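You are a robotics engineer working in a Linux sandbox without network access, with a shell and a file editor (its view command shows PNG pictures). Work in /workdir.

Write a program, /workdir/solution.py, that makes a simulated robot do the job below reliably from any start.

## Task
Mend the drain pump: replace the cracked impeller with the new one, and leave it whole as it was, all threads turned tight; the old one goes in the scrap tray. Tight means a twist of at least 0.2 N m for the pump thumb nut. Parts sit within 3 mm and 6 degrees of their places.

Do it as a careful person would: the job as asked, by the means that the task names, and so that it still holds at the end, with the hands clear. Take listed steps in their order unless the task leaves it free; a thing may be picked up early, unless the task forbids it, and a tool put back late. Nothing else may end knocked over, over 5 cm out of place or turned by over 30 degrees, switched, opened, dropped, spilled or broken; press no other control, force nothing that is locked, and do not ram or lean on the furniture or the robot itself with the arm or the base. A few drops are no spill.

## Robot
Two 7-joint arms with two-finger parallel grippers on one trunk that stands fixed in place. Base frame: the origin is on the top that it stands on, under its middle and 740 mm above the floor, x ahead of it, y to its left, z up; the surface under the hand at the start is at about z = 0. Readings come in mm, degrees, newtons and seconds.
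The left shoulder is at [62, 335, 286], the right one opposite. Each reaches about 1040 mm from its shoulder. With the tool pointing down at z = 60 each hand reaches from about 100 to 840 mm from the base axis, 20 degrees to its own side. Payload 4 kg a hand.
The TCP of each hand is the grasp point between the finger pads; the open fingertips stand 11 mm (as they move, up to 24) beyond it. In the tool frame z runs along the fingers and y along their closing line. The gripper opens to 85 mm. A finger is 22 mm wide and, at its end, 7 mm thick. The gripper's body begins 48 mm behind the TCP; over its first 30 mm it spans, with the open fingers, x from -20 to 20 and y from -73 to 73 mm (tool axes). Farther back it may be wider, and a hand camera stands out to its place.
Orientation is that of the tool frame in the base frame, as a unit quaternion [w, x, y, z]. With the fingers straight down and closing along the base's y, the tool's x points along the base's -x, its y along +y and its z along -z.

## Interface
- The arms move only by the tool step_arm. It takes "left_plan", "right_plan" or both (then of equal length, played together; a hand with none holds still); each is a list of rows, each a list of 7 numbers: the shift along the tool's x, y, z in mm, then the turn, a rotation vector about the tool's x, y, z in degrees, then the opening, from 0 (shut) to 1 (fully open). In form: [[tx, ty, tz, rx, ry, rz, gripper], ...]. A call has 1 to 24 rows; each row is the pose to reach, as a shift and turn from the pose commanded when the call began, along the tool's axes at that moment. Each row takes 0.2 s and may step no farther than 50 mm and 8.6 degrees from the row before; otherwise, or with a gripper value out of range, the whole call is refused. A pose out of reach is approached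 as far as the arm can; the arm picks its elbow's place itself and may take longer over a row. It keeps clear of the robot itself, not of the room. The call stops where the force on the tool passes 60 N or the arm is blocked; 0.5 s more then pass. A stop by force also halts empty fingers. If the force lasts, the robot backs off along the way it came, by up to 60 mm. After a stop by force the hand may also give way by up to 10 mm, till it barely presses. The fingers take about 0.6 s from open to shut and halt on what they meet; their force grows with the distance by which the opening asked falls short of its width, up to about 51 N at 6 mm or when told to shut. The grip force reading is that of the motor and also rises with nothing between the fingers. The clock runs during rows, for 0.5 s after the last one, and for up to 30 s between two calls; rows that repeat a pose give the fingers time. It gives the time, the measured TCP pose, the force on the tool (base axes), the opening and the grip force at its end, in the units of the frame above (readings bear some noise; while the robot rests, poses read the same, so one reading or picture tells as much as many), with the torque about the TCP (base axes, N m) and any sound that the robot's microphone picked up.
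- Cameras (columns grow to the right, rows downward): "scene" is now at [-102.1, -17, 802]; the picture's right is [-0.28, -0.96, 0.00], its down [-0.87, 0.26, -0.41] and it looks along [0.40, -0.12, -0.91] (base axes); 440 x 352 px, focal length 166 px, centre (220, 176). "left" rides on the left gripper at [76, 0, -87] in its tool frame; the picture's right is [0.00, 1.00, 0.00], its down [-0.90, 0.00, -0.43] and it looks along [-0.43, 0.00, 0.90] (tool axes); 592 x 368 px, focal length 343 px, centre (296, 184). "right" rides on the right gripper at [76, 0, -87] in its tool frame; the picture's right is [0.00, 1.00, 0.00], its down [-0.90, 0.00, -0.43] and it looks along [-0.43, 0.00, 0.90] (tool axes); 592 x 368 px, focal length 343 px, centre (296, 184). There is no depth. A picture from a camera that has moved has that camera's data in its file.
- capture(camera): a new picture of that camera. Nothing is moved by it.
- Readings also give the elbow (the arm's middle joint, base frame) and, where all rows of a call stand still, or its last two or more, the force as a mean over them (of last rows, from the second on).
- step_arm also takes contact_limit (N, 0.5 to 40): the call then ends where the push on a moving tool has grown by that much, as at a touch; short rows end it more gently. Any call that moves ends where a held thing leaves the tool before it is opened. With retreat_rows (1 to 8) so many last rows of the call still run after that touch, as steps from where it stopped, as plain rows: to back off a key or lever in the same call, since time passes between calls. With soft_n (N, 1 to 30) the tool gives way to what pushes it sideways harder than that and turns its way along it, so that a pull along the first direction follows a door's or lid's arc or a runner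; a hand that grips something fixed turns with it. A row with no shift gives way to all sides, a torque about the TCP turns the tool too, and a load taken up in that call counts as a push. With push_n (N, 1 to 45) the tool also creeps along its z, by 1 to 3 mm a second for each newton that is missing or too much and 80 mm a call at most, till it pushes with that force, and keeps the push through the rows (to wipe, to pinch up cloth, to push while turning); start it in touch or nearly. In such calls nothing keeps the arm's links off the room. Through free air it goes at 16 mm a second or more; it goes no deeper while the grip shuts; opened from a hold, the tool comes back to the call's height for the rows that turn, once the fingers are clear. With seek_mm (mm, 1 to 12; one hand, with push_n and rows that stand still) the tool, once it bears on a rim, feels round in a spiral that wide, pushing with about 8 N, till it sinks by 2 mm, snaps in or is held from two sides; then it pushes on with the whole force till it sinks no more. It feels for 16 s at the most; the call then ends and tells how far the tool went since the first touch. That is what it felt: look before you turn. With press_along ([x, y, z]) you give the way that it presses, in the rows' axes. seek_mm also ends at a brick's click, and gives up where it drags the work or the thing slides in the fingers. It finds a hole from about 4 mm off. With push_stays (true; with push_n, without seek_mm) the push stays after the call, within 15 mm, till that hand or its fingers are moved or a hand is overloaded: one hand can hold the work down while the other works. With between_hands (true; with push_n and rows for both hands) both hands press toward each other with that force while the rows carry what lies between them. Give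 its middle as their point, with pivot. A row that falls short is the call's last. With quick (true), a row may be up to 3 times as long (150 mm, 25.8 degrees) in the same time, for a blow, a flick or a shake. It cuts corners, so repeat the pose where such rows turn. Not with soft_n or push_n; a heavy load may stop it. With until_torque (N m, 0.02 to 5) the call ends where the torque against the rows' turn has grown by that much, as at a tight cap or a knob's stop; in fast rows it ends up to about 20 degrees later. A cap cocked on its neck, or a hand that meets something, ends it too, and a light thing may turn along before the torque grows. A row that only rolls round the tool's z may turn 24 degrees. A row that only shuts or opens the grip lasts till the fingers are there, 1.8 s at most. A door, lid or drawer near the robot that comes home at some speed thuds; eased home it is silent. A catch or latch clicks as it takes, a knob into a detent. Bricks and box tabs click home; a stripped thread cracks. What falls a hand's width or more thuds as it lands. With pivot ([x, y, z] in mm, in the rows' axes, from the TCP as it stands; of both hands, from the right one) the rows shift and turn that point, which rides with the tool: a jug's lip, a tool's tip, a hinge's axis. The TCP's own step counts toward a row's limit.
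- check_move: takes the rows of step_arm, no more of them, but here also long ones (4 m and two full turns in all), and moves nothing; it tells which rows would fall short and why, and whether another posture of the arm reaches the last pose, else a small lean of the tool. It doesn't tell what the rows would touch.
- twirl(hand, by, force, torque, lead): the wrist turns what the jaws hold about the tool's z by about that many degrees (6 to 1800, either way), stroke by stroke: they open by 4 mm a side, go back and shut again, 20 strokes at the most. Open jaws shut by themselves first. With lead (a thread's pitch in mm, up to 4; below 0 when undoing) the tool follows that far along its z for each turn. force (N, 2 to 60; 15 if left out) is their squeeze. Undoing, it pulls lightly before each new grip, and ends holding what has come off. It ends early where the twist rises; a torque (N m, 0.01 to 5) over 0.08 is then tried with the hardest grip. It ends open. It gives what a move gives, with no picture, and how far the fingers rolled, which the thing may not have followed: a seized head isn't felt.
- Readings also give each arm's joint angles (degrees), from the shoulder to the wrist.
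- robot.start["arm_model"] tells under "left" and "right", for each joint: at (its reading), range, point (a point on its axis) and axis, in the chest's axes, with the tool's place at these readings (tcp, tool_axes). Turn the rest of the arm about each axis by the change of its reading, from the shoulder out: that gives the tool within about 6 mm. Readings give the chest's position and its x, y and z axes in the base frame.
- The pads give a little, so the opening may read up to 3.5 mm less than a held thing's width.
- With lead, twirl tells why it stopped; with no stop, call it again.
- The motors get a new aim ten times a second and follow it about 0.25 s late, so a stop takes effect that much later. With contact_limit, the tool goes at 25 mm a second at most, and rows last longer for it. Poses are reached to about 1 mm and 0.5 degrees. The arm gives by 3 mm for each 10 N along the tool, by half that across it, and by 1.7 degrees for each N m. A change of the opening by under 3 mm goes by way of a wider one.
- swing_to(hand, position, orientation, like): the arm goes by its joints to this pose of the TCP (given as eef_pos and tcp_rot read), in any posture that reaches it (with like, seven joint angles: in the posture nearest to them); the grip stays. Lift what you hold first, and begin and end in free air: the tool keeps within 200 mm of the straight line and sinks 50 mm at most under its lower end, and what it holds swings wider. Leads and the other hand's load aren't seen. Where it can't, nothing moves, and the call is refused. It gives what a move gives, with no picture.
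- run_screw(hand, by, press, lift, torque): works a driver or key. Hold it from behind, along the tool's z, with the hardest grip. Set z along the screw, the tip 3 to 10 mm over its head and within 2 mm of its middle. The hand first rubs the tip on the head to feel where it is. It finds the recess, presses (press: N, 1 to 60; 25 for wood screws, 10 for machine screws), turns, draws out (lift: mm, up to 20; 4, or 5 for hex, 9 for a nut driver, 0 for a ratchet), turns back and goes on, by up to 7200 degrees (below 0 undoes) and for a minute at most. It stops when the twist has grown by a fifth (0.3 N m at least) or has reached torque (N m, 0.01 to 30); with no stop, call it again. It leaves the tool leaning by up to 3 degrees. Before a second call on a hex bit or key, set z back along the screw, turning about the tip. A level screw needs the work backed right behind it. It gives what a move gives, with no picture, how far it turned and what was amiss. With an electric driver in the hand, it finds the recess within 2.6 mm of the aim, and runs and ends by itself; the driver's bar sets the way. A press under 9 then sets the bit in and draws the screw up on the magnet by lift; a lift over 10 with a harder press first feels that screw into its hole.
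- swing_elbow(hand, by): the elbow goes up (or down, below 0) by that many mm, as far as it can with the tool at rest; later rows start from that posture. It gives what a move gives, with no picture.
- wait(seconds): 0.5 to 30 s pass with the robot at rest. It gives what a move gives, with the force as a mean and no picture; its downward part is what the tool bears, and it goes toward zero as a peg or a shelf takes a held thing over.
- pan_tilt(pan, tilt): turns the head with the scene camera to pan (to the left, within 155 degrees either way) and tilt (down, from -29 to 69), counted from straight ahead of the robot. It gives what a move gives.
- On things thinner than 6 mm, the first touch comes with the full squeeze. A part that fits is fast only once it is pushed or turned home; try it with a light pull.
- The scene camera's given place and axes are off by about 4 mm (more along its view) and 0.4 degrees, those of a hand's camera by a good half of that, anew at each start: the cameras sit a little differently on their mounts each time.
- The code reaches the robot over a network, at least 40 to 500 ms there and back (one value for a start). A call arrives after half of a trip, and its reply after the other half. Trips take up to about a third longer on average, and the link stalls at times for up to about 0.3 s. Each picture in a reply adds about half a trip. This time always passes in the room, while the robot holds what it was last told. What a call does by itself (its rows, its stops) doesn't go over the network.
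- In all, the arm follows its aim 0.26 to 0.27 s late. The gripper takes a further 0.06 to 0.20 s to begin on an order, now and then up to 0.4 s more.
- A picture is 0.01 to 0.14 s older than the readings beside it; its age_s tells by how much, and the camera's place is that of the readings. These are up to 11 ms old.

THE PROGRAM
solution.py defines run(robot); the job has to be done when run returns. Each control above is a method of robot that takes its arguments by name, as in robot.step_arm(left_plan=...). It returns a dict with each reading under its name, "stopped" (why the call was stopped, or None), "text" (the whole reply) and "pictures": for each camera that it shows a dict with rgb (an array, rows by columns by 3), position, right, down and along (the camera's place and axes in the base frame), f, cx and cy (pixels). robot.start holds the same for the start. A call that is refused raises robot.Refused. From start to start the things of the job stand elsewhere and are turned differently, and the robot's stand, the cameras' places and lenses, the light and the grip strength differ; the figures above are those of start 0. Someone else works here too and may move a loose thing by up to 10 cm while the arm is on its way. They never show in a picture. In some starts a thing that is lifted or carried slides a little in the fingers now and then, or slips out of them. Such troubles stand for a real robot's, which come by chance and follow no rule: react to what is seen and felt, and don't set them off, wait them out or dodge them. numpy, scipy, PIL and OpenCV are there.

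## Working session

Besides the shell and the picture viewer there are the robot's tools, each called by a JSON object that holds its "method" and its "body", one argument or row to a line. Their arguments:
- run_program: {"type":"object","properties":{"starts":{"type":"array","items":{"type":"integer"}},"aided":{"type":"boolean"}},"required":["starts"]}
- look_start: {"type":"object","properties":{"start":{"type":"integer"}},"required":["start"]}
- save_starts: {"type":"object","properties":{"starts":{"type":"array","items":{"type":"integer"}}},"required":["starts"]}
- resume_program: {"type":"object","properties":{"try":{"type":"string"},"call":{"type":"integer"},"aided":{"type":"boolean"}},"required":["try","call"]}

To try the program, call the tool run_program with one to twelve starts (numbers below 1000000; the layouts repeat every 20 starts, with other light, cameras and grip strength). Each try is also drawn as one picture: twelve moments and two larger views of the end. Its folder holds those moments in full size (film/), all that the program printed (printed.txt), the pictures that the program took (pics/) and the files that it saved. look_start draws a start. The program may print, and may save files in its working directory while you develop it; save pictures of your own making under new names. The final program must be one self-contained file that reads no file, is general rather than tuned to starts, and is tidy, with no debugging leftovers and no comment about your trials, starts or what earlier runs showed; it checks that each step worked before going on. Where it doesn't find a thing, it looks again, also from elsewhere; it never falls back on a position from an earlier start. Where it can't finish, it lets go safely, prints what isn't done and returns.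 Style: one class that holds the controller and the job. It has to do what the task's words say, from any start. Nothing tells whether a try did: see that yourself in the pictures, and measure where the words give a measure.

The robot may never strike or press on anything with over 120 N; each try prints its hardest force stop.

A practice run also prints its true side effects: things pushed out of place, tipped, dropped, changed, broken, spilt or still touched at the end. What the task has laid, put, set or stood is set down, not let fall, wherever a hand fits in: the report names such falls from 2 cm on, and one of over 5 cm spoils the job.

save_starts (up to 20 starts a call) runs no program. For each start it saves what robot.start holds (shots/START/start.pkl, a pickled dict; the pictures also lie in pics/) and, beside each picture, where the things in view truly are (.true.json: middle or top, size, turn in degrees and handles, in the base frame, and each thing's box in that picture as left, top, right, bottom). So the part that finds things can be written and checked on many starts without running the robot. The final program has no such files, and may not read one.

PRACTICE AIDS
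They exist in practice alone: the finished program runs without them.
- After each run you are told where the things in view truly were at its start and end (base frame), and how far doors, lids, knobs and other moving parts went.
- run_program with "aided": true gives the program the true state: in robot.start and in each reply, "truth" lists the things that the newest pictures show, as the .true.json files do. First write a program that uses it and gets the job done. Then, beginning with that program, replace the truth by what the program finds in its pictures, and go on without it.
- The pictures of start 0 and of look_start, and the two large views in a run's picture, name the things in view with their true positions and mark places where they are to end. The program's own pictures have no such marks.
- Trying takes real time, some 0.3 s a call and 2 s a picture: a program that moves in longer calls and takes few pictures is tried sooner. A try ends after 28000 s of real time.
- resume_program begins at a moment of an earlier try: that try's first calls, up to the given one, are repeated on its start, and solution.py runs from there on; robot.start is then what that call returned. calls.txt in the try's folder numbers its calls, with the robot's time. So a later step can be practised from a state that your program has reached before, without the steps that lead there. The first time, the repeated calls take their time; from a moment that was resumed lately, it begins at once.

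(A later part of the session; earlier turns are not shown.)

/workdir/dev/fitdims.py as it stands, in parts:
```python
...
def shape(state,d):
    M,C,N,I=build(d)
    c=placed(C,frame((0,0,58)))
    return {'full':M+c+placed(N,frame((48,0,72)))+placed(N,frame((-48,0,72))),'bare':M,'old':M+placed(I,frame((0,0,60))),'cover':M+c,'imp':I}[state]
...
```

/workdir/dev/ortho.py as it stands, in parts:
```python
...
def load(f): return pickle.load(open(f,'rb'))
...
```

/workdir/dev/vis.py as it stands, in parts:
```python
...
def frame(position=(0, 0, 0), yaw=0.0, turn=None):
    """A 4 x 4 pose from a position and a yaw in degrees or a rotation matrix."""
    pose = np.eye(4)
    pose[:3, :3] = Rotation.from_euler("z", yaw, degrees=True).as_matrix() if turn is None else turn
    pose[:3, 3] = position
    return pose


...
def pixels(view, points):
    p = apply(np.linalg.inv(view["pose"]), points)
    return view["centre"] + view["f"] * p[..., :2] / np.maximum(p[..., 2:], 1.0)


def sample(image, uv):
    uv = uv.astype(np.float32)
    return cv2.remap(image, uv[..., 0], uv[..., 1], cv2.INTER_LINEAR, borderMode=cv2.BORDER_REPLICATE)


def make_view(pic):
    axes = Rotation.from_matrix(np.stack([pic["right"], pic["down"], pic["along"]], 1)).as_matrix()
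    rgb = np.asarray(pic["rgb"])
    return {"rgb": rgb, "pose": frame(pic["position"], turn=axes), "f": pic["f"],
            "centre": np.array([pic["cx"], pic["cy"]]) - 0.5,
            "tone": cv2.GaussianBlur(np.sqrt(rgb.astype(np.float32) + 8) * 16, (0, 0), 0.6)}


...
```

View /workdir/pics/m1.png

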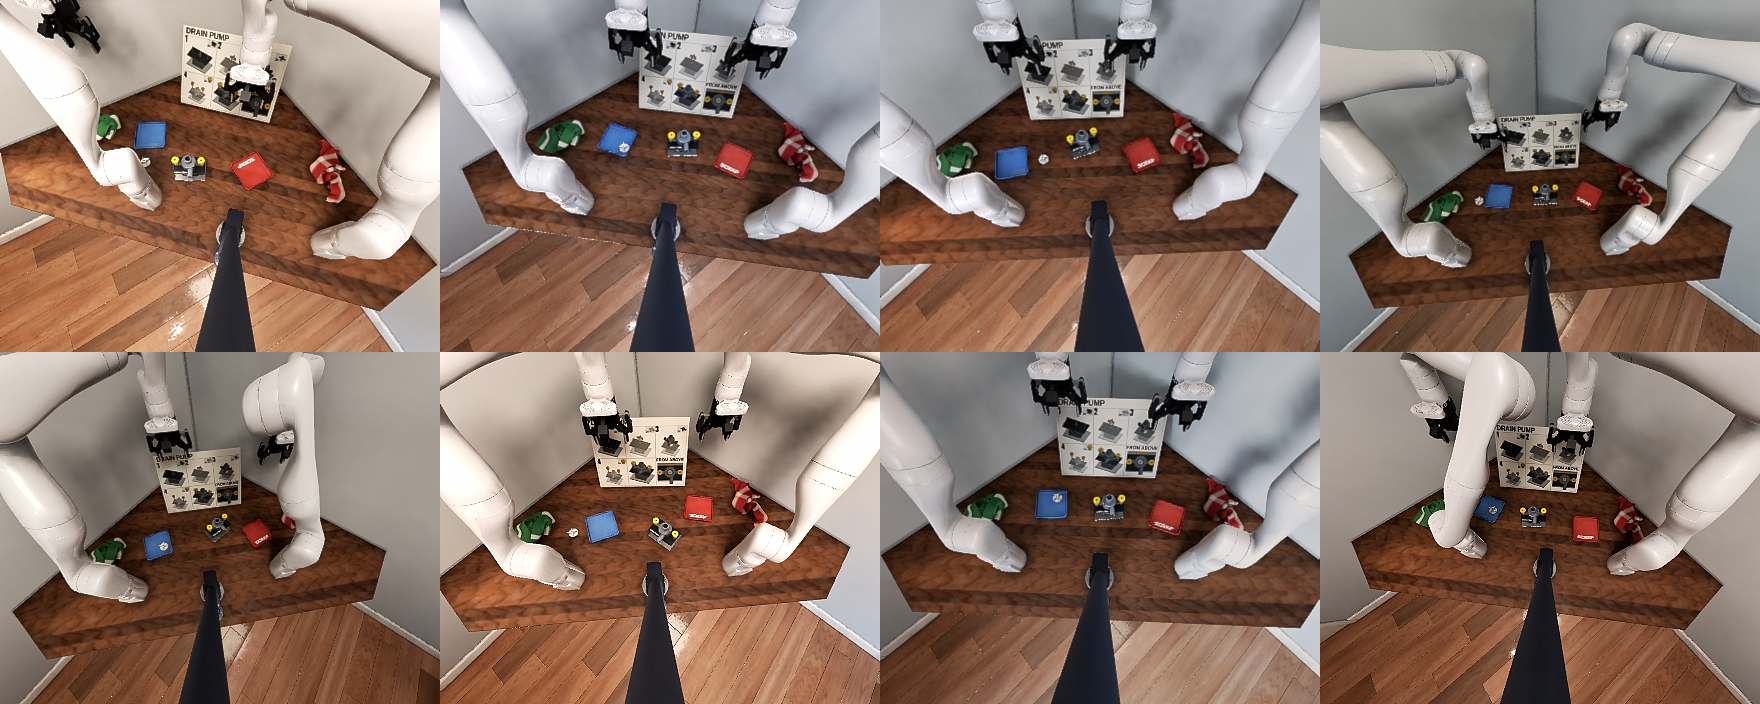

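```bash
cd /workdir; for r in 005 006 007 014 015; do echo == $r; cut -c1-260 runs/${r}_start0/printed.txt | head -60; done; ls runs/015_start0; cat dev/e4.py dev/e5.py
```

```text
== 005
   >> {'stopped': None, 'right hand would fall short': 'row 1 (row 1: joint 6, 7 at its end (1 is at the shoulder); short by 33.0 mm and 0.0 degrees; no clear posture reaches the last pose from here; it does with the tool turned by [-15.0, 0.0, 0.0] degrees ab
   >> ['right hand would fall short: row 1 (row 1: joint 6, 7 at its end (1 is at the shoulder); short by 33.0 mm and 0.0 degrees; no clear posture reaches the last pose from here; it does with the tool turned by [-15.0, 0.0, 0.0] degrees about the base axes)'
   >> {'stopped': None, 'left hand would fall short': 'row 1 (row 1: joint 4 at its end (1 is at the shoulder); short by 116.0 mm and 0.0 degrees; no clear posture reaches the last pose from here; it does with the tool turned by [-21.0, 21.0, 0.0] degrees abou
   >> ['left hand would fall short: row 1 (row 1: joint 4 at its end (1 is at the shoulder); short by 116.0 mm and 0.0 degrees; no clear posture reaches the last pose from here; it does with the tool turned by [-21.0, 21.0, 0.0] degrees about the base axes)']
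 t 2.0 p [ 399.8 -251.   500.6] yaw 0.0 z [ 0.004  0.004 -1.   ] F [-0.4, -0.3, 0.3] T [0.01, 0.06, 0.01] gap 85.2 gf 0.1 q [-11, 9, -31, 62, 5, 110, 162] stop None
 t 4.5 p [ 200.3 -353.6  516.6] yaw 0.0 z [ 0.002  0.002 -1.   ] F [1.1, -0.1, 0.3] T [0.0, -0.05, 0.0] gap 85.2 gf 0.1 q [19, -21, 13, 82, 5, 118, 175] stop None
 t 7.6 p [256.  -41.  199.5] yaw 94.1 z [ 0.001  0.007 -1.   ] F [-0.6, -0.2, 0.3] T [0.01, -0.01, -0.02] gap 42.6 gf 0.1 q [54, 22, -11, 100, 5, 58, 19] stop None
 t 8.7 p [257.3 -39.5 131.3] yaw 94.0 z [ 0.    -0.003 -1.   ] F [0.7, 0.3, 0.4] T [0.01, 0.0, 0.0] gap 42.6 gf 0.2 q [54, 28, -10, 107, 6, 46, 18] stop None
 t 9.8 p [256.  -39.9 110.5] yaw 94.0 z [-0.001 -0.004 -1.   ] F [-0.1, 0.5, 0.4] T [0.02, -0.02, 0.02] gap 42.6 gf 0.1 q [55, 30, -10, 108, 7, 42, 17] stop None
 t 10.8 p [255.9 -39.9 110.6] yaw 94.0 z [ 0.    -0.006 -1.   ] F [-0.8, -1.1, -0.4] T [-0.01, -0.01, 0.01] gap 42.6 gf 0.1 q [55, 30, -10, 108, 7, 42, 17] stop None
 t 12.8 p [256.3 -40.1 110.1] yaw 94.0 z [ 0.003  0.    -1.   ] F [-1.0, 1.1, -0.5] T [0.02, 0.01, -0.01] gap 25.9 gf 50.8 q [55, 30, -10, 108, 7, 43, 17] stop None
   TT humb nut [256.0, -40.0, 84.0] -86.0/0; mp motor [253.0, 8.0, 42.0] -86.0/0; mp cover [238.0, 7.0, 82.0] -86.0/0; impeller [253.0, 8.0, 69.0] -86.0/0; impeller [291.0, 319.0, 9.0] 57.0/0
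   >> {'stopped': None, 't': 41.5, 'fingers rolled': -360.0, 'strokes': 3}
   >> ['fingers rolled: -360.0', 'strokes: 3']
 t 41.5 p [255.9 -39.7 111.2] yaw -86.1 z [-0.011 -0.    -1.   ] F [-0.3, 1.2, -0.4] T [0.0, 0.02, 0.0] gap 38.8 gf 0.0 q [87, 33, 37, 109, -27, 47, -130] stop None
   TT humb nut [256.0, -40.0, 85.0] -86.0/0; mp motor [253.0, 8.0, 42.0] -86.0/0; mp cover [238.0, 7.0, 82.0] -86.0/0; impeller [253.0, 8.0, 69.0] -86.0/0; impeller [291.0, 319.0, 9.0] 57.0/0
   >> {'stopped': None, 't': 80.2, 'fingers rolled': -360.0, 'strokes': 3}
   >> ['fingers rolled: -360.0', 'strokes: 3']
 t 80.2 p [256.2 -41.8 112.6] yaw -85.8 z [ 0.004 -0.007 -1.   ] F [-0.7, 0.5, -0.3] T [0.02, -0.04, 0.02] gap 38.8 gf 0.1 q [85, 32, 33, 109, -23, 46, -134] stop None
   TT humb nut [256.0, -42.0, 86.0] -86.0/0; mp motor [251.0, 6.0, 42.0] -84.0/0; mp cover [236.0, 4.0, 82.0] -84.0/0; impeller [251.0, 6.0, 69.0] -84.0/0; impeller [291.0, 319.0, 9.0] 57.0/0
   >> {'stopped': None, 't': 118.6, 'fingers rolled': -360.0, 'strokes': 3}
   >> ['fingers rolled: -360.0', 'strokes: 3']
 t 118.6 p [255.9 -42.6 114.3] yaw -86.2 z [ 0.016 -0.004 -1.   ] F [-0.1, -0.1, -0.2] T [-0.01, 0.03, 0.01] gap 38.8 gf 0.2 q [85, 31, 31, 109, -22, 45, -136] stop None
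   TT humb nut [256.0, -43.0, 87.0] -87.0/0; mp motor [252.0, 5.0, 42.0] -85.0/0; mp cover [236.0, 4.0, 82.0] -85.0/0; impeller [252.0, 5.0, 69.0] -85.0/0; impeller [291.0, 319.0, 9.0] 57.0/0
   >> {'stopped': None, 't': 157.1, 'fingers rolled': -360.0, 'strokes': 3}
   >> ['fingers rolled: -360.0', 'strokes: 3']
 t 157.1 p [257.1 -42.7 115.4] yaw -86.0 z [ 0.016 -0.004 -1.   ] F [0.6, -0.4, 0.1] T [-0.03, 0.0, 0.02] gap 38.8 gf 0.1 q [84, 31, 30, 109, -20, 45, -137] stop None
   TT humb nut [257.0, -43.0, 88.0] -88.0/0; mp motor [253.0, 5.0, 42.0] -84.0/0; mp cover [237.0, 3.0, 82.0] -84.0/0; impeller [252.0, 5.0, 69.0] -85.0/0; impeller [291.0, 319.0, 9.0] 57.0/0
   >> {'stopped': None, 't': 195.4, 'fingers rolled': -360.0, 'strokes': 3}
   >> ['fingers rolled: -360.0', 'strokes: 3']
 t 195.4 p [258.2 -44.2 116.4] yaw -86.0 z [ 0.008  0.    -1.   ] F [0.1, -0.1, 0.6] T [-0.03, 0.01, -0.02] gap 38.8 gf 0.0 q [83, 31, 30, 108, -20, 46, -137] stop None
   TT humb nut [259.0, -43.0, 89.0] -89.0/0; mp motor [253.0, 4.0, 42.0] -83.0/0; mp cover [238.0, 3.0, 82.0] -83.0/0; impeller [253.0, 4.0, 69.0] -84.0/0; impeller [291.0, 319.0, 9.0] 57.0/0
   >> {'stopped': None, 't': 234.0, 'fingers rolled': -360.0, 'strokes': 3}
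   >> ['fingers rolled: -360.0', 'strokes: 3']
 t 234.0 p [259.3 -43.6 117.3] yaw -85.9 z [-0.012  0.008 -1.   ] F [-0.3, -0.8, -0.5] T [0.03, -0.02, -0.01] gap 38.3 gf 0.1 q [81, 31, 28, 107, -19, 47, -137] stop None
   TT humb nut [259.0, -43.0, 90.0] -91.0/0; mp motor [254.0, 4.0, 42.0] -83.0/0; mp cover [238.0, 2.0, 82.0] -83.0/0; impeller [253.0, 4.0, 69.0] -84.0/0; impeller [291.0, 319.0, 9.0] 57.0/0
== 006
   >> ['fingers rolled: -230.0', 'strokes: 2', 'stopped: it has come off its thread and is still held']
 t 254.0 p [259.5 -43.2 123.2] yaw -35.5 z [-0.011  0.004 -1.   ] F [-1.3, 0.1, -1.3] T [-0.03, -0.02, 0.03] gap 25.9 gf 50.5 q [95, 36, 51, 107, -35, 54, -172] stop it has come off its thread and is still held
   TT pumnut [248, 52, 84] -83/0; pumnut [259, -43, 95] 139/1; drator [254, 4, 42] -83/0; pumver [238, 2, 82] -83/0; craler [253, 4, 69] -84/0; newler [291, 319, 9] 57/0
== 007
 t 255.5 p [259.3 -43.  148. ] yaw -59.9 z [-0.005 -0.001 -1.   ] F [0.0, -1.2, -0.1] T [0.02, -0.01, 0.01] gap 25.6 gf 50.0 q [96, 33, 51, 106, -31, 56, -152] stop None
   TT pumnut [248, 52, 84] -83/0; pumnut [259, -43, 120] 115/1; drator [254, 4, 42] -83/0; pumver [238, 2, 82] -83/0; craler [253, 4, 69] -84/0; newler [291, 319, 9] 57/0
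 t 259.7 p [260.4 -43.7 149. ] yaw 179.9 z [ 0.002 -0.    -1.   ] F [-0.7, 0.0, 0.5] T [-0.02, -0.01, 0.01] gap 25.6 gf 51.1 q [75, 27, 19, 105, -11, 50, -51] stop None
 t 262.0 p [ 329.3 -109.   149.3] yaw 120.1 z [ 0.003  0.001 -1.   ] F [0.1, -0.3, -0.8] T [-0.01, 0.05, 0.02] gap 25.6 gf 51.2 q [60, 36, 2, 86, -1, 58, 3] stop None
 t 263.3 p [ 328.7 -110.    45.8] yaw 120.3 z [ 0.003  0.001 -1.   ] F [0.5, -0.3, 0.1] T [0.01, -0.05, -0.01] gap 25.6 gf 50.8 q [60, 45, 2, 91, -2, 44, 3] stop None
touch t 265.3 p [ 329.9 -110.7   40.2] yaw 120.3 z [ 0.004 -0.    -1.   ] F [-0.8, -0.5, 0.3] T [-0.01, 0.02, 0.03] gap 25.6 gf 50.6 q [60, 46, 2, 91, -2, 43, 3] stop stopped in row 5 (left hand): the force on the tool changed by as much as was asked; the comm
   TT pumnut [248, 52, 84] -83/0; pumnut [330, -111, 12] -65/1; drator [254, 4, 42] -83/0; pumver [238, 2, 82] -83/0; craler [253, 4, 69] -84/0; newler [291, 319, 9] 57/0
 t 266.4 p [ 329.9 -110.7   40.2] yaw 120.3 z [ 0.004 -0.    -1.   ] F [-1.1, 1.1, -0.8] T [-0.01, 0.0, -0.01] gap 38.3 gf 0.0 q [60, 46, 2, 91, -2, 43, 3] stop None
   TT pumnut [248, 52, 84] -83/0; pumnut [330, -111, 12] -65/0; drator [254, 4, 42] -83/0; pumver [238, 2, 82] -83/0; craler [253, 4, 69] -84/0; newler [291, 319, 9] 57/0
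   TT pumnut [248, 52, 84] -83/0; pumnut [330, -111, 12] -65/0; drator [254, 4, 42] -83/0; pumver [238, 2, 82] -83/0; craler [253, 4, 69] -84/0; newler [291, 319, 9] 57/0
 t 272.4 p [248.5  51.2 150. ] yaw 6.8 z [ 0.002 -0.008 -1.   ] F [-1.0, 0.7, 0.8] T [-0.02, -0.01, -0.01] gap 38.3 gf 0.2 q [32, 19, -30, 120, 14, 44, 103] stop None
 t 274.1 p [247.1  52.7 111.5] yaw 7.0 z [-0.     0.006 -1.   ] F [-0.1, -0.2, 0.4] T [0.02, -0.03, -0.01] gap 31.8 gf 0.0 q [35, 24, -27, 122, 18, 38, 98] stop None
   TT pumnut [248, 52, 84] -83/0; pumnut [330, -111, 12] -65/0; drator [254, 4, 42] -83/0; pumver [238, 2, 82] -83/0; craler [253, 4, 69] -84/0; newler [291, 319, 9] 57/0
shut t 275.2 p [247.3  52.2 111.8] yaw 7.0 z [-0.     0.006 -1.   ] F [-1.1, -1.8, 2.2] T [0.04, 0.0, 0.01] gap 26.0 gf 24.5 q [35, 24, -27, 122, 18, 38, 98] stop None
   >> ["left joints allow a turn about the tool's z of: [360.0, -10.0]"]
fwd t 279.5 p [246.5  53.1 112.3] yaw -88.5 z [-0.003  0.008 -1.   ] F [-3.3, 4.0, 4.1] T [0.04, -0.03, -0.01] gap 26.0 gf 24.5 q [108, 46, 83, 125, -53, 62, -88] stop None
   TT pumnut [246, 53, 85] -179/0; pumnut [330, -111, 12] -65/0; drator [253, 5, 42] -82/0; pumver [238, 3, 82] -82/0; craler [253, 5, 69] -82/0; newler [291, 319, 9] 57/0
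open t 281.0 p [246.4  53.  112.3] yaw -88.3 z [-0.003  0.008 -1.   ] F [0.8, 0.1, -0.1] T [-0.01, -0.03, 0.01] gap 31.8 gf 0.0 q [108, 46, 83, 125, -53, 62, -88] stop None
back t 284.8 p [247.5  52.6 111.1] yaw 6.9 z [-0.008  0.004 -1.   ] F [-0.4, -0.4, -0.9] T [0.01, 0.0, -0.02] gap 31.8 gf 0.1 q [7, 50, -79, 121, 58, 63, 57] stop None
   TT pumnut [246, 53, 85] -179/0; pumnut [330, -111, 12] -65/0; drator [253, 5, 42] -82/0; pumver [238, 3, 82] -82/0; craler [253, 5, 69] -82/0; newler [291, 319, 9] 57/0
shut t 285.9 p [247.4  52.9 111.2] yaw 7.0 z [-0.006  0.006 -1.   ] F [0.4, 2.6, 0.4] T [-0.01, -0.02, 0.01] gap 25.5 gf 24.0 q [7, 50, -79, 121, 57, 63, 57] stop None
   >> ["left joints allow a turn about the tool's z of: [360.0, 0.0]"]
fwd t 289.8 p [247.5  52.8 112. ] yaw -88.9 z [-0.003  0.006 -1.   ] F [-1.0, 2.4, 0.8] T [0.01, -0.09, 0.0] gap 25.2 gf 21.3 q [108, 47, 84, 125, -54, 63, -86] stop None
   TT pumnut [247, 54, 87] 77/1; pumnut [330, -111, 12] -65/0; drator [254, 7, 43] -82/1; pumver [239, 4, 83] -82/1; craler [254, 6, 70] -83/1; newler [291, 319, 9] 57/0
open t 290.9 p [247.8  52.3 112.1] yaw -88.7 z [-0.     0.006 -1.   ] F [0.1, -0.3, 0.7] T [-0.01, -0.04, -0.01] gap 31.7 gf 0.0 q [109, 47, 84, 125, -54, 63, -87] stop None
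back t 294.8 p [248.3  51.7 112.2] yaw 7.2 z [-0.004  0.002 -1.   ] F [0.9, -0.2, -0.3] T [0.04, 0.05, 0.0] gap 31.7 gf 0.4 q [7, 50, -79, 121, 58, 63, 56] stop None
   TT pumnut [247, 55, 85] 77/0; pumnut [330, -111, 12] -65/0; drator [254, 7, 42] -82/0; pumver [238, 5, 82] -82/0; craler [253, 7, 69] -83/0; newler [291, 319, 9] 57/0
shut t 296.1 p [247.6  53.9 112.5] yaw 7.0 z [-0.003  0.01  -1.   ] F [-1.3, 4.6, 2.2] T [0.06, 0.0, -0.07] gap 25.7 gf 23.3 q [7, 50, -79, 121, 57, 63, 57] stop None
   >> ["left joints allow a turn about the tool's z of: [360.0, 0.0]"]
fwd t 299.9 p [248.6  51.9 113.7] yaw -88.5 z [-0.     0.008 -1.   ] F [-1.0, 3.3, 0.1] T [0.01, -0.09, -0.05] gap 25.4 gf 22.3 q [109, 47, 84, 124, -54, 63, -87] stop None
   TT pumnut [248, 52, 88] -15/1; pumnut [330, -111, 12] -65/0; drator [254, 5, 43] -83/1; pumver [240, 2, 83] -83/1; craler [254, 4, 70] -83/1; newler [291, 319, 9] 57/0
open t 301.2 p [248.3  51.6 112.6] yaw -88.9 z [-0.001  0.007 -1.   ] F [-0.1, -0.6, 0.0] T [0.02, 0.0, 0.0] gap 31.8 gf 0.0 q [108, 47, 84, 124, -54, 63, -87] stop None
back t 305.1 p [247.7  52.  112.4] yaw 6.9 z [-0.004 -0.    -1.   ] F [-0.6, 0.0, 0.3] T [-0.03, -0.03, -0.01] gap 31.8 gf 0.1 q [7, 50, -79, 122, 58, 63, 57] stop None
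   TT pumnut [249, 53, 86] -15/0; pumnut [330, -111, 12] -65/0; drator [255, 5, 42] -83/0; pumver [240, 4, 82] -83/0; craler [255, 5, 69] -83/0; newler [291, 319, 9] 57/0
shut t 306.2 p [247.5  52.5 112.4] yaw 7.0 z [-0.     0.008 -1.   ] F [0.2, 0.3, 1.7] T [-0.02, -0.01, 0.03] gap 25.7 gf 23.6 q [7, 50, -79, 121, 58, 63, 56] stop None
   >> ["left joints allow a turn about the tool's z of: [360.0, -10.0]"]
fwd t 310.0 p [247.2  52.1 113.9] yaw -88.4 z [-0.001  0.004 -1.   ] F [-1.4, 4.4, 1.4] T [0.03, 0.05, -0.06] gap 25.3 gf 22.0 q [109, 45, 82, 125, -53, 62, -89] stop None
   TT pumnut [247, 50, 88] -106/1; pumnut [330, -111, 12] -65/0; drator [254, 4, 43] -81/1; pumver [239, 1, 83] -81/1; craler [254, 3, 70] -81/1; newler [291, 319, 9] 57/0
open t 312.2 p [247.5  51.2 114.8] yaw -88.2 z [ 0.001  0.004 -1.   ] F [-0.2, -0.8, -0.2] T [-0.03, -0.02, 0.01] gap 31.7 gf 0.0 q [109, 45, 82, 124, -53, 62, -89] stop None
back t 316.2 p [248.4  51.8 113.6] yaw 7.3 z [-0.004  0.004 -1.   ] F [0.8, 1.1, 0.1] T [-0.06, 0.03, -0.04] gap 31.7 gf 0.0 q [6, 53, -82, 121, 59, 66, 55] stop None
   TT pumnut [247, 51, 87] -106/0; pumnut [330, -111, 12] -65/0; drator [255, 4, 42] -81/0; pumver [240, 1, 82] -81/0; craler [255, 4, 69] -81/0; newler [291, 319, 9] 57/0
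   TT pumnut [247, 51, 87] -106/0; pumnut [330, -111, 12] -65/0; drator [255, 4, 42] -81/0; pumver [240, 1, 82] -81/0; craler [255, 4, 69] -81/0; newler [291, 319, 9] 57/0
== 014
down t 571.8 [262.8 -47.9 115.5] yaw -130 F [-0.4, 1.9, 1.1] Tz 0.01 gap 25.6 gf 50.8 stopped in row 7 (left hand): the force on the tool changed by as much as was asked; the c
   TT drator [252, -2, 42] -77/0; pumnut [262, -49, 90] 44/0
fwd 0 t 576.6 [262.1 -48.7 115.2] yaw 50 F [-1.7, -2.5, -0.2] Tz 0.01 gap 25.6 gf 15.8 
   TT drator [252, -1, 42] -77/0; pumnut [262, -48, 89] -136/0
fwd 1 t 585.3 [262.3 -48.3 114.4] yaw 50 F [-1.2, 0.2, 0.6] Tz 0.02 gap 25.6 gf 17.4 
   TT drator [252, -1, 42] -77/0; pumnut [262, -48, 89] 43/0
fwd 2 t 594.0 [262.1 -48.4 114. ] yaw 50 F [-1.1, -2.1, -0.4] Tz -0.01 gap 25.7 gf 14.3 
   TT drator [252, -1, 42] -77/0; pumnut [262, -48, 89] -139/0
fwd 3 t 602.6 [262.3 -48.3 113.1] yaw 50 F [-0.4, -0.2, 1.0] Tz -0.02 gap 25.0 gf 13.7 
   TT drator [252, -1, 42] -77/0; pumnut [262, -48, 88] 37/0
fwd 4 t 611.1 [262.8 -48.5 112.8] yaw 50 F [-1.6, 0.4, 0.3] Tz -0.01 gap 25.2 gf 14.2 
   TT drator [252, -1, 42] -77/0; pumnut [262, -48, 87] -144/0
fwd 5 t 619.6 [263.1 -48.4 112.3] yaw 50 F [-1.1, -3.1, 0.9] Tz 0.02 gap 25.3 gf 10.5 
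   TT drator [252, -1, 42] -77/0; pumnut [263, -48, 87] 36/0
fwd 6 t 628.1 [262.4 -48.4 111.9] yaw 50 F [0.6, 1.3, 0.6] Tz -0.06 gap 25.5 gf 13.8 
   TT drator [252, -1, 42] -77/0; pumnut [262, -48, 86] -144/0
fwd 7 t 636.7 [262.3 -48.4 111.1] yaw 50 F [-0.6, -0.7, 0.3] Tz -0.02 gap 25.2 gf 10.2 
   TT drator [252, -1, 42] -77/0; pumnut [263, -48, 86] 36/0
fwd 8 t 646.2 [262.6 -47.3 111.1] yaw 50 F [-1.1, -1.2, 1.1] Tz 0.0 gap 25.3 gf 13.4 
   TT drator [252, -1, 43] -77/0; pumnut [263, -48, 86] -144/1
fwd 9 t 655.5 [262.5 -48.4 110.1] yaw 50 F [-1.5, -1.0, 0.2] Tz -0.04 gap 25.1 gf 10.2 
   TT drator [252, -2, 42] -78/0; pumnut [262, -48, 85] 36/0
fwd 10 t 663.9 [262.3 -48.3 110. ] yaw 50 F [-1.0, -4.0, 0.6] Tz 0.0 gap 25.1 gf 9.8 
   TT drator [252, -1, 42] -78/0; pumnut [263, -48, 84] -144/0
fwd 11 t 672.6 [262.2 -47.3 109. ] yaw 58 F [0.1, 0.9, 1.0] Tz -0.08 gap 25.4 gf 13.8 stopped in row 12 (left hand): the torque grew by the amount asked; the commanded pose is 
   TT drator [252, -1, 42] -78/0; pumnut [262, -48, 84] 43/0
   >> ["left joints allow a turn about the tool's z of: [170.0, -280.0]", 'stopped in row 12 (left hand): the torque grew by the amount asked; the commanded pose is now the measured one']
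tight 0 t 681.2 [261.7 -48.  109.3] yaw -164 F [0.2, -0.1, -0.4] Tz 0.07 gap 25.3 gf 50.6 
   TT drator [252, -1, 42] -78/0; pumnut [329, 100, 12] -15/0; pumnut [262, -48, 84] 39/0
tight 1 t 682.7 [261.7 -48.1 109.2] yaw -168 F [-0.3, 0.3, 0.4] Tz 0.07 gap 25.3 gf 50.6 
   TT drator [252, -1, 42] -78/0; pumnut [329, 100, 12] -15/0; pumnut [262, -48, 84] 35/0
tight 2 t 684.2 [261.7 -48.1 109.2] yaw -172 F [-0.4, 0.4, 0.6] Tz 0.15 gap 25.3 gf 51.0 
   TT drator [252, -1, 42] -78/0; pumnut [329, 100, 12] -15/0; pumnut [262, -48, 84] 31/0
tight 3 t 685.7 [261.7 -47.7 109.2] yaw -176 F [-2.4, 0.9, 0.4] Tz 0.08 gap 25.3 gf 50.3 
   TT drator [253, -1, 42] -79/0; pumnut [329, 100, 12] -15/0; pumnut [262, -48, 84] 27/0
tight 4 t 687.2 [262.3 -47.7 109.3] yaw -180 F [-1.8, 0.9, -0.8] Tz 0.11 gap 25.3 gf 51.2 
   TT drator [255, 0, 42] -82/0; pumnut [329, 100, 12] -15/0; pumnut [262, -48, 84] 23/0
tight 5 t 688.7 [261.8 -47.6 109.3] yaw 177 F [-1.6, 0.9, 0.2] Tz 0.06 gap 25.3 gf 50.3 
   TT drator [257, 0, 42] -84/0; pumnut [329, 100, 12] -15/0; pumnut [261, -48, 84] 19/0
tight 6 t 690.2 [261.8 -47.2 109.3] yaw 172 F [-3.0, 1.3, 2.0] Tz 0.05 gap 25.3 gf 51.1 
   TT drator [259, 1, 42] -87/0; pumnut [329, 100, 12] -15/0; pumnut [261, -47, 84] 15/0
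tight 7 t 691.7 [261.8 -47.6 109.3] yaw 169 F [-0.9, 0.1, -0.8] Tz 0.23 gap 25.3 gf 50.6 
   TT drator [261, 0, 42] -90/0; pumnut [329, 100, 12] -15/0; pumnut [261, -48, 84] 11/0
tight 8 t 693.2 [261.9 -47.  109.1] yaw 164 F [-2.0, 1.9, 1.0] Tz 0.06 gap 25.3 gf 50.9 
   TT drator [264, 1, 42] -93/0; pumnut [329, 100, 12] -15/0; pumnut [261, -47, 84] 7/0
tight 9 t 694.7 [262.  -47.9 109.3] yaw 161 F [0.1, 0.6, 1.0] Tz 0.05 gap 25.3 gf 51.3 
   TT drator [267, 0, 42] -96/0; pumnut [329, 100, 12] -15/0; pumnut [262, -48, 84] 3/0
tight 10 t 696.2 [261.7 -48.2 109.2] yaw 156 F [-0.1, 0.9, 1.1] Tz 0.12 gap 25.3 gf 50.7 
   TT drator [270, -1, 42] -100/0; pumnut [329, 100, 12] -15/0; pumnut [261, -48, 84] -1/0
tight 11 t 697.7 [261.5 -46.3 109.3] yaw 152 F [-2.2, 2.6, 1.0] Tz 0.11 gap 25.3 gf 51.0 
   TT drator [272, 1, 42] -103/0; pumnut [329, 100, 12] -15/0; pumnut [261, -46, 84] -5/0
== 015
    nut [262.0, -48.0, 84.0] rel 121.0 motor [252.0, -1.0, 42.0] -78.0 0
push t 681.5 [262.  -48.4 109.3] yaw -160 F [-3.8, 6.0, 22.1] Tz 0.05 gap 25.7 gf 51.0 
    nut [262.0, -48.0, 84.0] rel 121.0 motor [252.0, -1.0, 42.0] -78.0 0
ut t 685.4 [262.1 -48.2 109.2] yaw -178 F [-0.3, 2.4, 1.2] Tz 0.02 gap 25.7 gf 50.8 stopped in row 9 (left hand): the torque grew by the amount asked; the commanded pose is n
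   >> ["left joints allow a turn about the tool's z of: [300.0, -160.0]", 'stopped in row 9 (left hand): the torque grew by the amount asked; the commanded pose is now the measured one']
    nut [262.0, -48.0, 84.0] rel 102.0 motor [252.0, -1.0, 42.0] -78.0 0
tight 0 t 686.9 [262.4 -49.4 108.1] yaw 176 F [-3.0, 6.8, 29.6] Tz 0.14 gap 26.1 gf 50.8 
    nut [262.0, -49.0, 84.0] rel 98.0 motor [252.0, -2.0, 43.0] -78.0 1
tight 1 t 688.4 [262.6 -49.2 105.1] yaw 170 F [-2.3, 6.9, 28.2] Tz 0.04 gap 26.1 gf 50.4 
    nut [262.0, -49.0, 84.0] rel 98.0 motor [252.0, -2.0, 42.0] -78.0 0
tight 2 t 689.9 [262.9 -49.7 104.1] yaw 164 F [-3.4, 9.1, 29.9] Tz 0.09 gap 26.1 gf 50.5 
    nut [262.0, -49.0, 84.0] rel 94.0 motor [252.0, -2.0, 43.0] -79.0 1
tight 3 t 691.4 [262.8 -49.8 103.4] yaw 158 F [-3.0, 6.7, 28.6] Tz 0.07 gap 26.1 gf 50.6 
    nut [262.0, -49.0, 84.0] rel 90.0 motor [252.0, -2.0, 43.0] -79.0 1
tight 4 t 692.9 [263.2 -49.6 100.4] yaw 152 F [-1.6, 7.4, 27.1] Tz -0.1 gap 25.6 gf 50.8 
    nut [262.0, -49.0, 84.0] rel 90.0 motor [252.0, -2.0, 42.0] -79.0 0
tight 5 t 694.4 [263.6 -50.3  97.7] yaw 146 F [-1.6, 6.7, 28.8] Tz 0.02 gap 24.8 gf 51.1 
    nut [262.0, -49.0, 84.0] rel 90.0 motor [252.0, -2.0, 42.0] -79.0 0
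tight 6 t 695.9 [263.7 -50.6  95.3] yaw 140 F [-0.7, 6.7, 29.7] Tz 0.25 gap 25.3 gf 50.5 
    nut [262.0, -49.0, 84.0] rel 89.0 motor [252.0, -2.0, 42.0] -79.0 0
tight 7 t 697.5 [264.1 -50.9  92. ] yaw 134 F [-1.2, 4.8, 28.4] Tz 0.15 gap 25.5 gf 50.5 
    nut [262.0, -49.0, 84.0] rel 89.0 motor [252.0, -2.0, 42.0] -79.0 0
tight 8 t 699.0 [263.8 -51.4  89.3] yaw 128 F [-0.2, 5.3, 28.0] Tz 0.02 gap 25.5 gf 50.6 
    nut [262.0, -49.0, 84.0] rel 89.0 motor [252.0, -2.0, 42.0] -79.0 0
tight 9 t 700.5 [264.  -51.8  86.5] yaw 122 F [-0.7, 3.6, 28.0] Tz -0.08 gap 25.2 gf 50.8 
    nut [262.0, -49.0, 84.0] rel 89.0 motor [252.0, -2.0, 42.0] -79.0 0
tight 10 t 702.0 [263.7 -52.5  83.9] yaw 116 F [-0.6, 2.8, 28.5] Tz 0.0 gap 25.0 gf 50.7 
    nut [262.0, -49.0, 84.0] rel 89.0 motor [252.0, -2.0, 42.0] -79.0 0
tight 11 t 703.5 [263.3 -52.7  82. ] yaw 111 F [-1.8, 3.5, 29.5] Tz 0.14 gap 25.0 gf 50.4 
    nut [262.0, -49.0, 84.0] rel 89.0 motor [252.0, -2.0, 42.0] -79.0 0
a.pkl
a.png
calls.txt
film
film.png
pics
printed.txt
solution.py
def run(robot):
    s = Dev(robot)
    h = 'left'
    for i in range(8):
        rep = s.note(robot.twirl(hand=h, by=-360, force=15, lead=-1.0)); extra(rep); s.show(h)
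        s.cap(h, 'n4_%d' % i); things(s)
        if rep[h+'_finger_gap'] < 28: break
def run(robot):
    s = Dev(robot)
    h = 'left'; s.grip[h] = 0.0
    p, R = s.pose(h)
    s.go(h, p+[0,0,25], down(-60)); s.show(h); s.cap(h, 'held1'); things(s)
    s.go(h, p+[0,0,25], down(180)); s.show(h)
    s.go(h, [330, -110, 150], down(120)); s.show(h)
    s.go(h, [330, -110, 46], down(120)); s.show(h); s.cap(h, 'held2')
    s.rel(h, [[0,0,2*i,0,0,0,0] for i in range(1,10)], contact_limit=2.0); s.show(h, 'touch'); things(s)
    s.setgrip(h, 0.45); s.show(h); things(s)
    p, R = s.pose(h)
    s.go(h, p+[0,0,30], R); s.cap(h, 'parked'); things(s)
    s.go(h, [330, -110, 150], down(120))
    c = np.array([248.0, 52.0, 110.5])
    s.go(h, c+[0,0,40], down(7)); s.show(h); s.cap(h, 'over2')
    s.go(h, c, down(7), g=31.5/85); s.show(h); things(s)
    def stroke(a, dz, g, **kw):
        n = math.ceil(abs(a)/24)
        return s.rel(h, [[0,0,dz*(i+1)/n,0,0,a*(i+1)/n,g] for i in range(n)], **kw)
    for k in range(4):
        g = 22/85
        s.setgrip(h, g); s.show(h, 'shut')
        extra(stroke(-264, -264/360, g)); s.show(h, 'fwd'); things(s)
        g = 31.5/85
        s.setgrip(h, g); s.show(h, 'open')
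        stroke(264, 0, g); s.show(h, 'back'); things(s)
    s.cap(h, 'x')
    things(s)
```

```bash
cd /workdir; cat > /tmp/c.py <<'E'
import sys; sys.path.insert(0,'dev')
import json,pickle,numpy as np
from vis import *
np.set_printoptions(precision=2,suppress=True,linewidth=200)
def col(v,p,r):
    a=np.linspace(0,6.28,16,endpoint=False)
    P=np.array(p)+np.stack([np.cos(a)*r,np.sin(a)*r,0*a],1)
    uv=pixels(v,P); H,W=v['rgb'].shape[:2]
    if (uv<1).any() or (uv>[W-2,H-2]).any(): return None
    return np.median(sample(v['rgb'],uv[None])[0],0)
def ab(c): 
    l=np.log(c+6.); return np.array([l[0]-l[1],l[1]-l[2],l[1]])
for i in range(20):
    s=pickle.load(open(f'shots/{i}/start.pkl','rb'))
    t=json.load(open(f'shots/{i}/pics/000_scene.true.json'))['things']
    d={}
    for x in t: d.setdefault(x['name'],x)
    for cam in ('scene','left','right'):
        v=make_view(s['pictures'][cam])
        P=np.array(d['drain pump motor']['centre'])
        out=[]
        for n,p,r in [('wood',[P[0]+115,P[1],0],15),('nut',np.array(d['pump thumb nut']['centre'])+[0,0,12],7),('red',d['scrap tray']['centre'],20),('imp',d['new impeller']['centre'],11),('cov',[P[0],P[1],85],20)]:
            c=col(v,p,r)
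            out.append('%s %s'%(n,'%3d %3d %3d (%5.2f %5.2f)'%(*c,*ab(c)[:2])) if c is not None else ' '*29)
        if cam=='scene' or any(o.strip() for o in out[1:]): print('%2d'%i,cam[0],'|'.join(out))
E
python /tmp/c.py
cat > /tmp/d.py <<'E'
import sys,glob; sys.path.insert(0,'dev')
import pickle,numpy as np
from vis import *
np.set_printoptions(precision=2,suppress=True,linewidth=200)
M=[]
for f in sorted(glob.glob('runs/00[34]_start0/*.pkl')+glob.glob('runs/009_start0/*.pkl')):
    d=pickle.load(open(f,'rb'))
    if d['pose'] is None: continue
    T=frame(d['pose'][0],turn=d['pose'][1]); v=make_view(d['pic'])
    m=np.linalg.inv(T)@v['pose']; print(f,m[:3,3],Rotation.from_matrix(m[:3,:3]).as_rotvec(degrees=True))
print({k:v for k,v in d['pic'].items() if k!='rgb'})
E
python /tmp/d.py
```

```text
 0 s wood  53  29  17 ( 0.51  0.41)|nut 182 158  56 ( 0.14  0.98)|red 135  41  35 ( 1.10  0.14)|imp 142 141 139 ( 0.00  0.01)|cov  73  79  87 (-0.07 -0.09)
 0 l wood  80  48  29 ( 0.47  0.43)|                             |                             |imp 148 145 137 ( 0.02  0.06)|                             
 1 s wood  77  44  27 ( 0.51  0.42)|nut 238 209  82 ( 0.13  0.90)|red 164  50  39 ( 1.11  0.21)|imp 177 175 175 ( 0.01  0.00)|cov 105 105 108 ( 0.00 -0.03)
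 2 s wood  79  41  21 ( 0.60  0.55)|nut 207 172  59 ( 0.18  1.01)|red 175  53  38 ( 1.12  0.29)|imp 162 148 128 ( 0.09  0.14)|cov  92  87  80 ( 0.05  0.07)
 3 s wood  73  44  30 ( 0.45  0.32)|nut 212 196  82 ( 0.07  0.83)|red 145  42  37 ( 1.15  0.11)|imp 184 192 217 (-0.04 -0.12)|cov  95  98 106 (-0.02 -0.07)
 4 s wood  76  42  24 ( 0.54  0.47)|nut 253 227  96 ( 0.11  0.83)|red 136  35  26 ( 1.24  0.23)|imp 218 209 195 ( 0.04  0.07)|cov 126 125 126 ( 0.01 -0.01)
runs/003_start0/imp_a.pkl [ 75.92   0.17 -87.99] [-20.08 -19.94  88.41]
runs/003_start0/imp_b.pkl [ 75.78   0.16 -87.81] [-20.07 -19.94  88.4 ]
runs/003_start0/imp_c.pkl [ 75.84   0.1  -87.73] [-20.11 -19.95  88.36]
runs/003_start0/leaf_a.pkl [ 75.98   0.98 -87.85] [-20.08 -20.21  88.36]
runs/003_start0/leaf_b.pkl [ 75.51   0.15 -87.61] [-20.14 -20.1   88.47]
runs/003_start0/leaf_c.pkl [ 75.64  -0.33 -87.73] [-20.12 -20.06  88.39]
runs/003_start0/leaf_d.pkl [ 75.23   0.42 -87.89] [-19.9  -20.19  88.39]
runs/003_start0/pump_a.pkl [ 74.75  -0.2  -87.8 ] [-20.03 -19.71  88.42]
runs/003_start0/pump_b.pkl [ 75.65   0.38 -87.6 ] [-20.13 -20.06  88.43]
runs/003_start0/pump_c.pkl [ 75.29  -0.01 -88.06] [-20.07 -19.89  88.42]
runs/003_start0/pump_y-135.pkl [ 75.4   -0.21 -87.82] [-19.92 -19.69  88.47]
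runs/003_start0/pump_y-180.pkl [ 75.7  -0.  -88. ] [-19.84 -19.87  88.29]
runs/003_start0/pump_y-45.pkl [ 75.9    0.32 -87.68] [-20.07 -20.05  88.63]
runs/003_start0/pump_y-90.pkl [ 75.95  -0.02 -88.02] [-20.03 -19.91  88.35]
runs/004_start0/fing0.pkl [ 75.33   0.07 -88.08] [-19.99 -20.04  88.43]
runs/004_start0/fing100.pkl [ 75.3   -0.24 -87.86] [-19.98 -20.09  88.3 ]
runs/004_start0/fing15.pkl [ 75.42   0.02 -87.98] [-19.97 -20.05  88.43]
runs/004_start0/fing30.pkl [ 75.52   0.06 -87.96] [-20.03 -20.07  88.44]
runs/004_start0/fing45.pkl [ 75.5   -0.06 -87.99] [-20.02 -20.09  88.36]
runs/004_start0/fing55.pkl [ 75.43   0.03 -87.68] [-19.95 -20.13  88.28]
runs/004_start0/fing75.pkl [ 75.49   0.2  -87.58] [-20.02 -20.1   88.36]
runs/004_start0/imp_a.pkl [ 75.27  -0.78 -87.43] [-19.91 -20.11  88.4 ]
runs/004_start0/imp_b.pkl [ 75.88  -0.15 -87.57] [-20.09 -20.14  88.41]
runs/004_start0/imp_c.pkl [ 75.46  -0.03 -88.26] [-19.92 -20.1   88.38]
runs/004_start0/imp_d.pkl [ 75.97   0.12 -87.68] [-20.06 -20.12  88.49]
runs/004_start0/pump_y180.pkl [ 75.7  -0.  -87.7] [-19.87 -20.02  88.52]
runs/004_start0/pump_y90.pkl [ 75.78   0.27 -87.81] [-19.87 -20.23  88.4 ]
runs/004_start0/side_a.pkl [ 75.17   0.19 -87.78] [-20.09 -20.08  88.48]
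runs/009_start0/b0.pkl [ 75.48  -0.64 -87.75] [-19.91 -19.99  88.35]
runs/009_start0/old_grip.pkl [ 75.62  -0.22 -87.9 ] [-19.8  -20.02  88.36]
runs/009_start0/old_in.pkl [ 75.63   0.05 -87.82] [-19.83 -20.01  88.49]
runs/009_start0/old_over.pkl [ 75.5    0.09 -87.89] [-19.81 -20.    88.42]
runs/009_start0/old_up.pkl [ 75.82  -0.11 -88.1 ] [-19.8  -20.    88.35]
runs/009_start0/shaft_a.pkl [ 75.94  -0.15 -87.52] [-20.01 -19.92  88.3 ]
runs/009_start0/shaft_b.pkl [ 75.85  -0.08 -87.97] [-19.92 -19.85  88.49]
runs/009_start0/shaft_c.pkl [ 75.54  -0.44 -87.68] [-20.01 -20.04  88.39]
runs/009_start0/shaft_d.pkl [ 75.4   -0.15 -87.83] [-19.9  -20.05  88.44]
runs/009_start0/shaft_e.pkl [ 75.59   0.01 -88.  ] [-20.12 -20.05  88.29]
runs/009_start0/tray_over.pkl [ 75.25  -0.25 -88.43] [-19.93 -19.83  88.45]
{'position': array([ 267.9, -321.6,  228.8]), 'right': array([-0.87, -0.5 ,  0.  ]), 'down': array([-0.45,  0.78,  0.43]), 'along': array([-0.21,  0.37, -0.9 ]), 'f': 343.2, 'cx': 296.0, 'cy': 184.0, 'age_s': 0.05}Traceback (most recent call last):
  File "/tmp/c.py", line 22, in <module>
    for n,p,r in [('wood',[P[0]+115,P[1],0],15),('nut',np.array(d['pump thumb nut']['centre'])+[0,0,12],7),('red',d['scrap tray']['centre'],20),('imp',d['new impeller']['centre'],11),('cov',[P[0],P[1],85],20)]:
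                                                                ~^^^^^^^^^^^^^^^^^^
KeyError: 'pump thumb nut'
```

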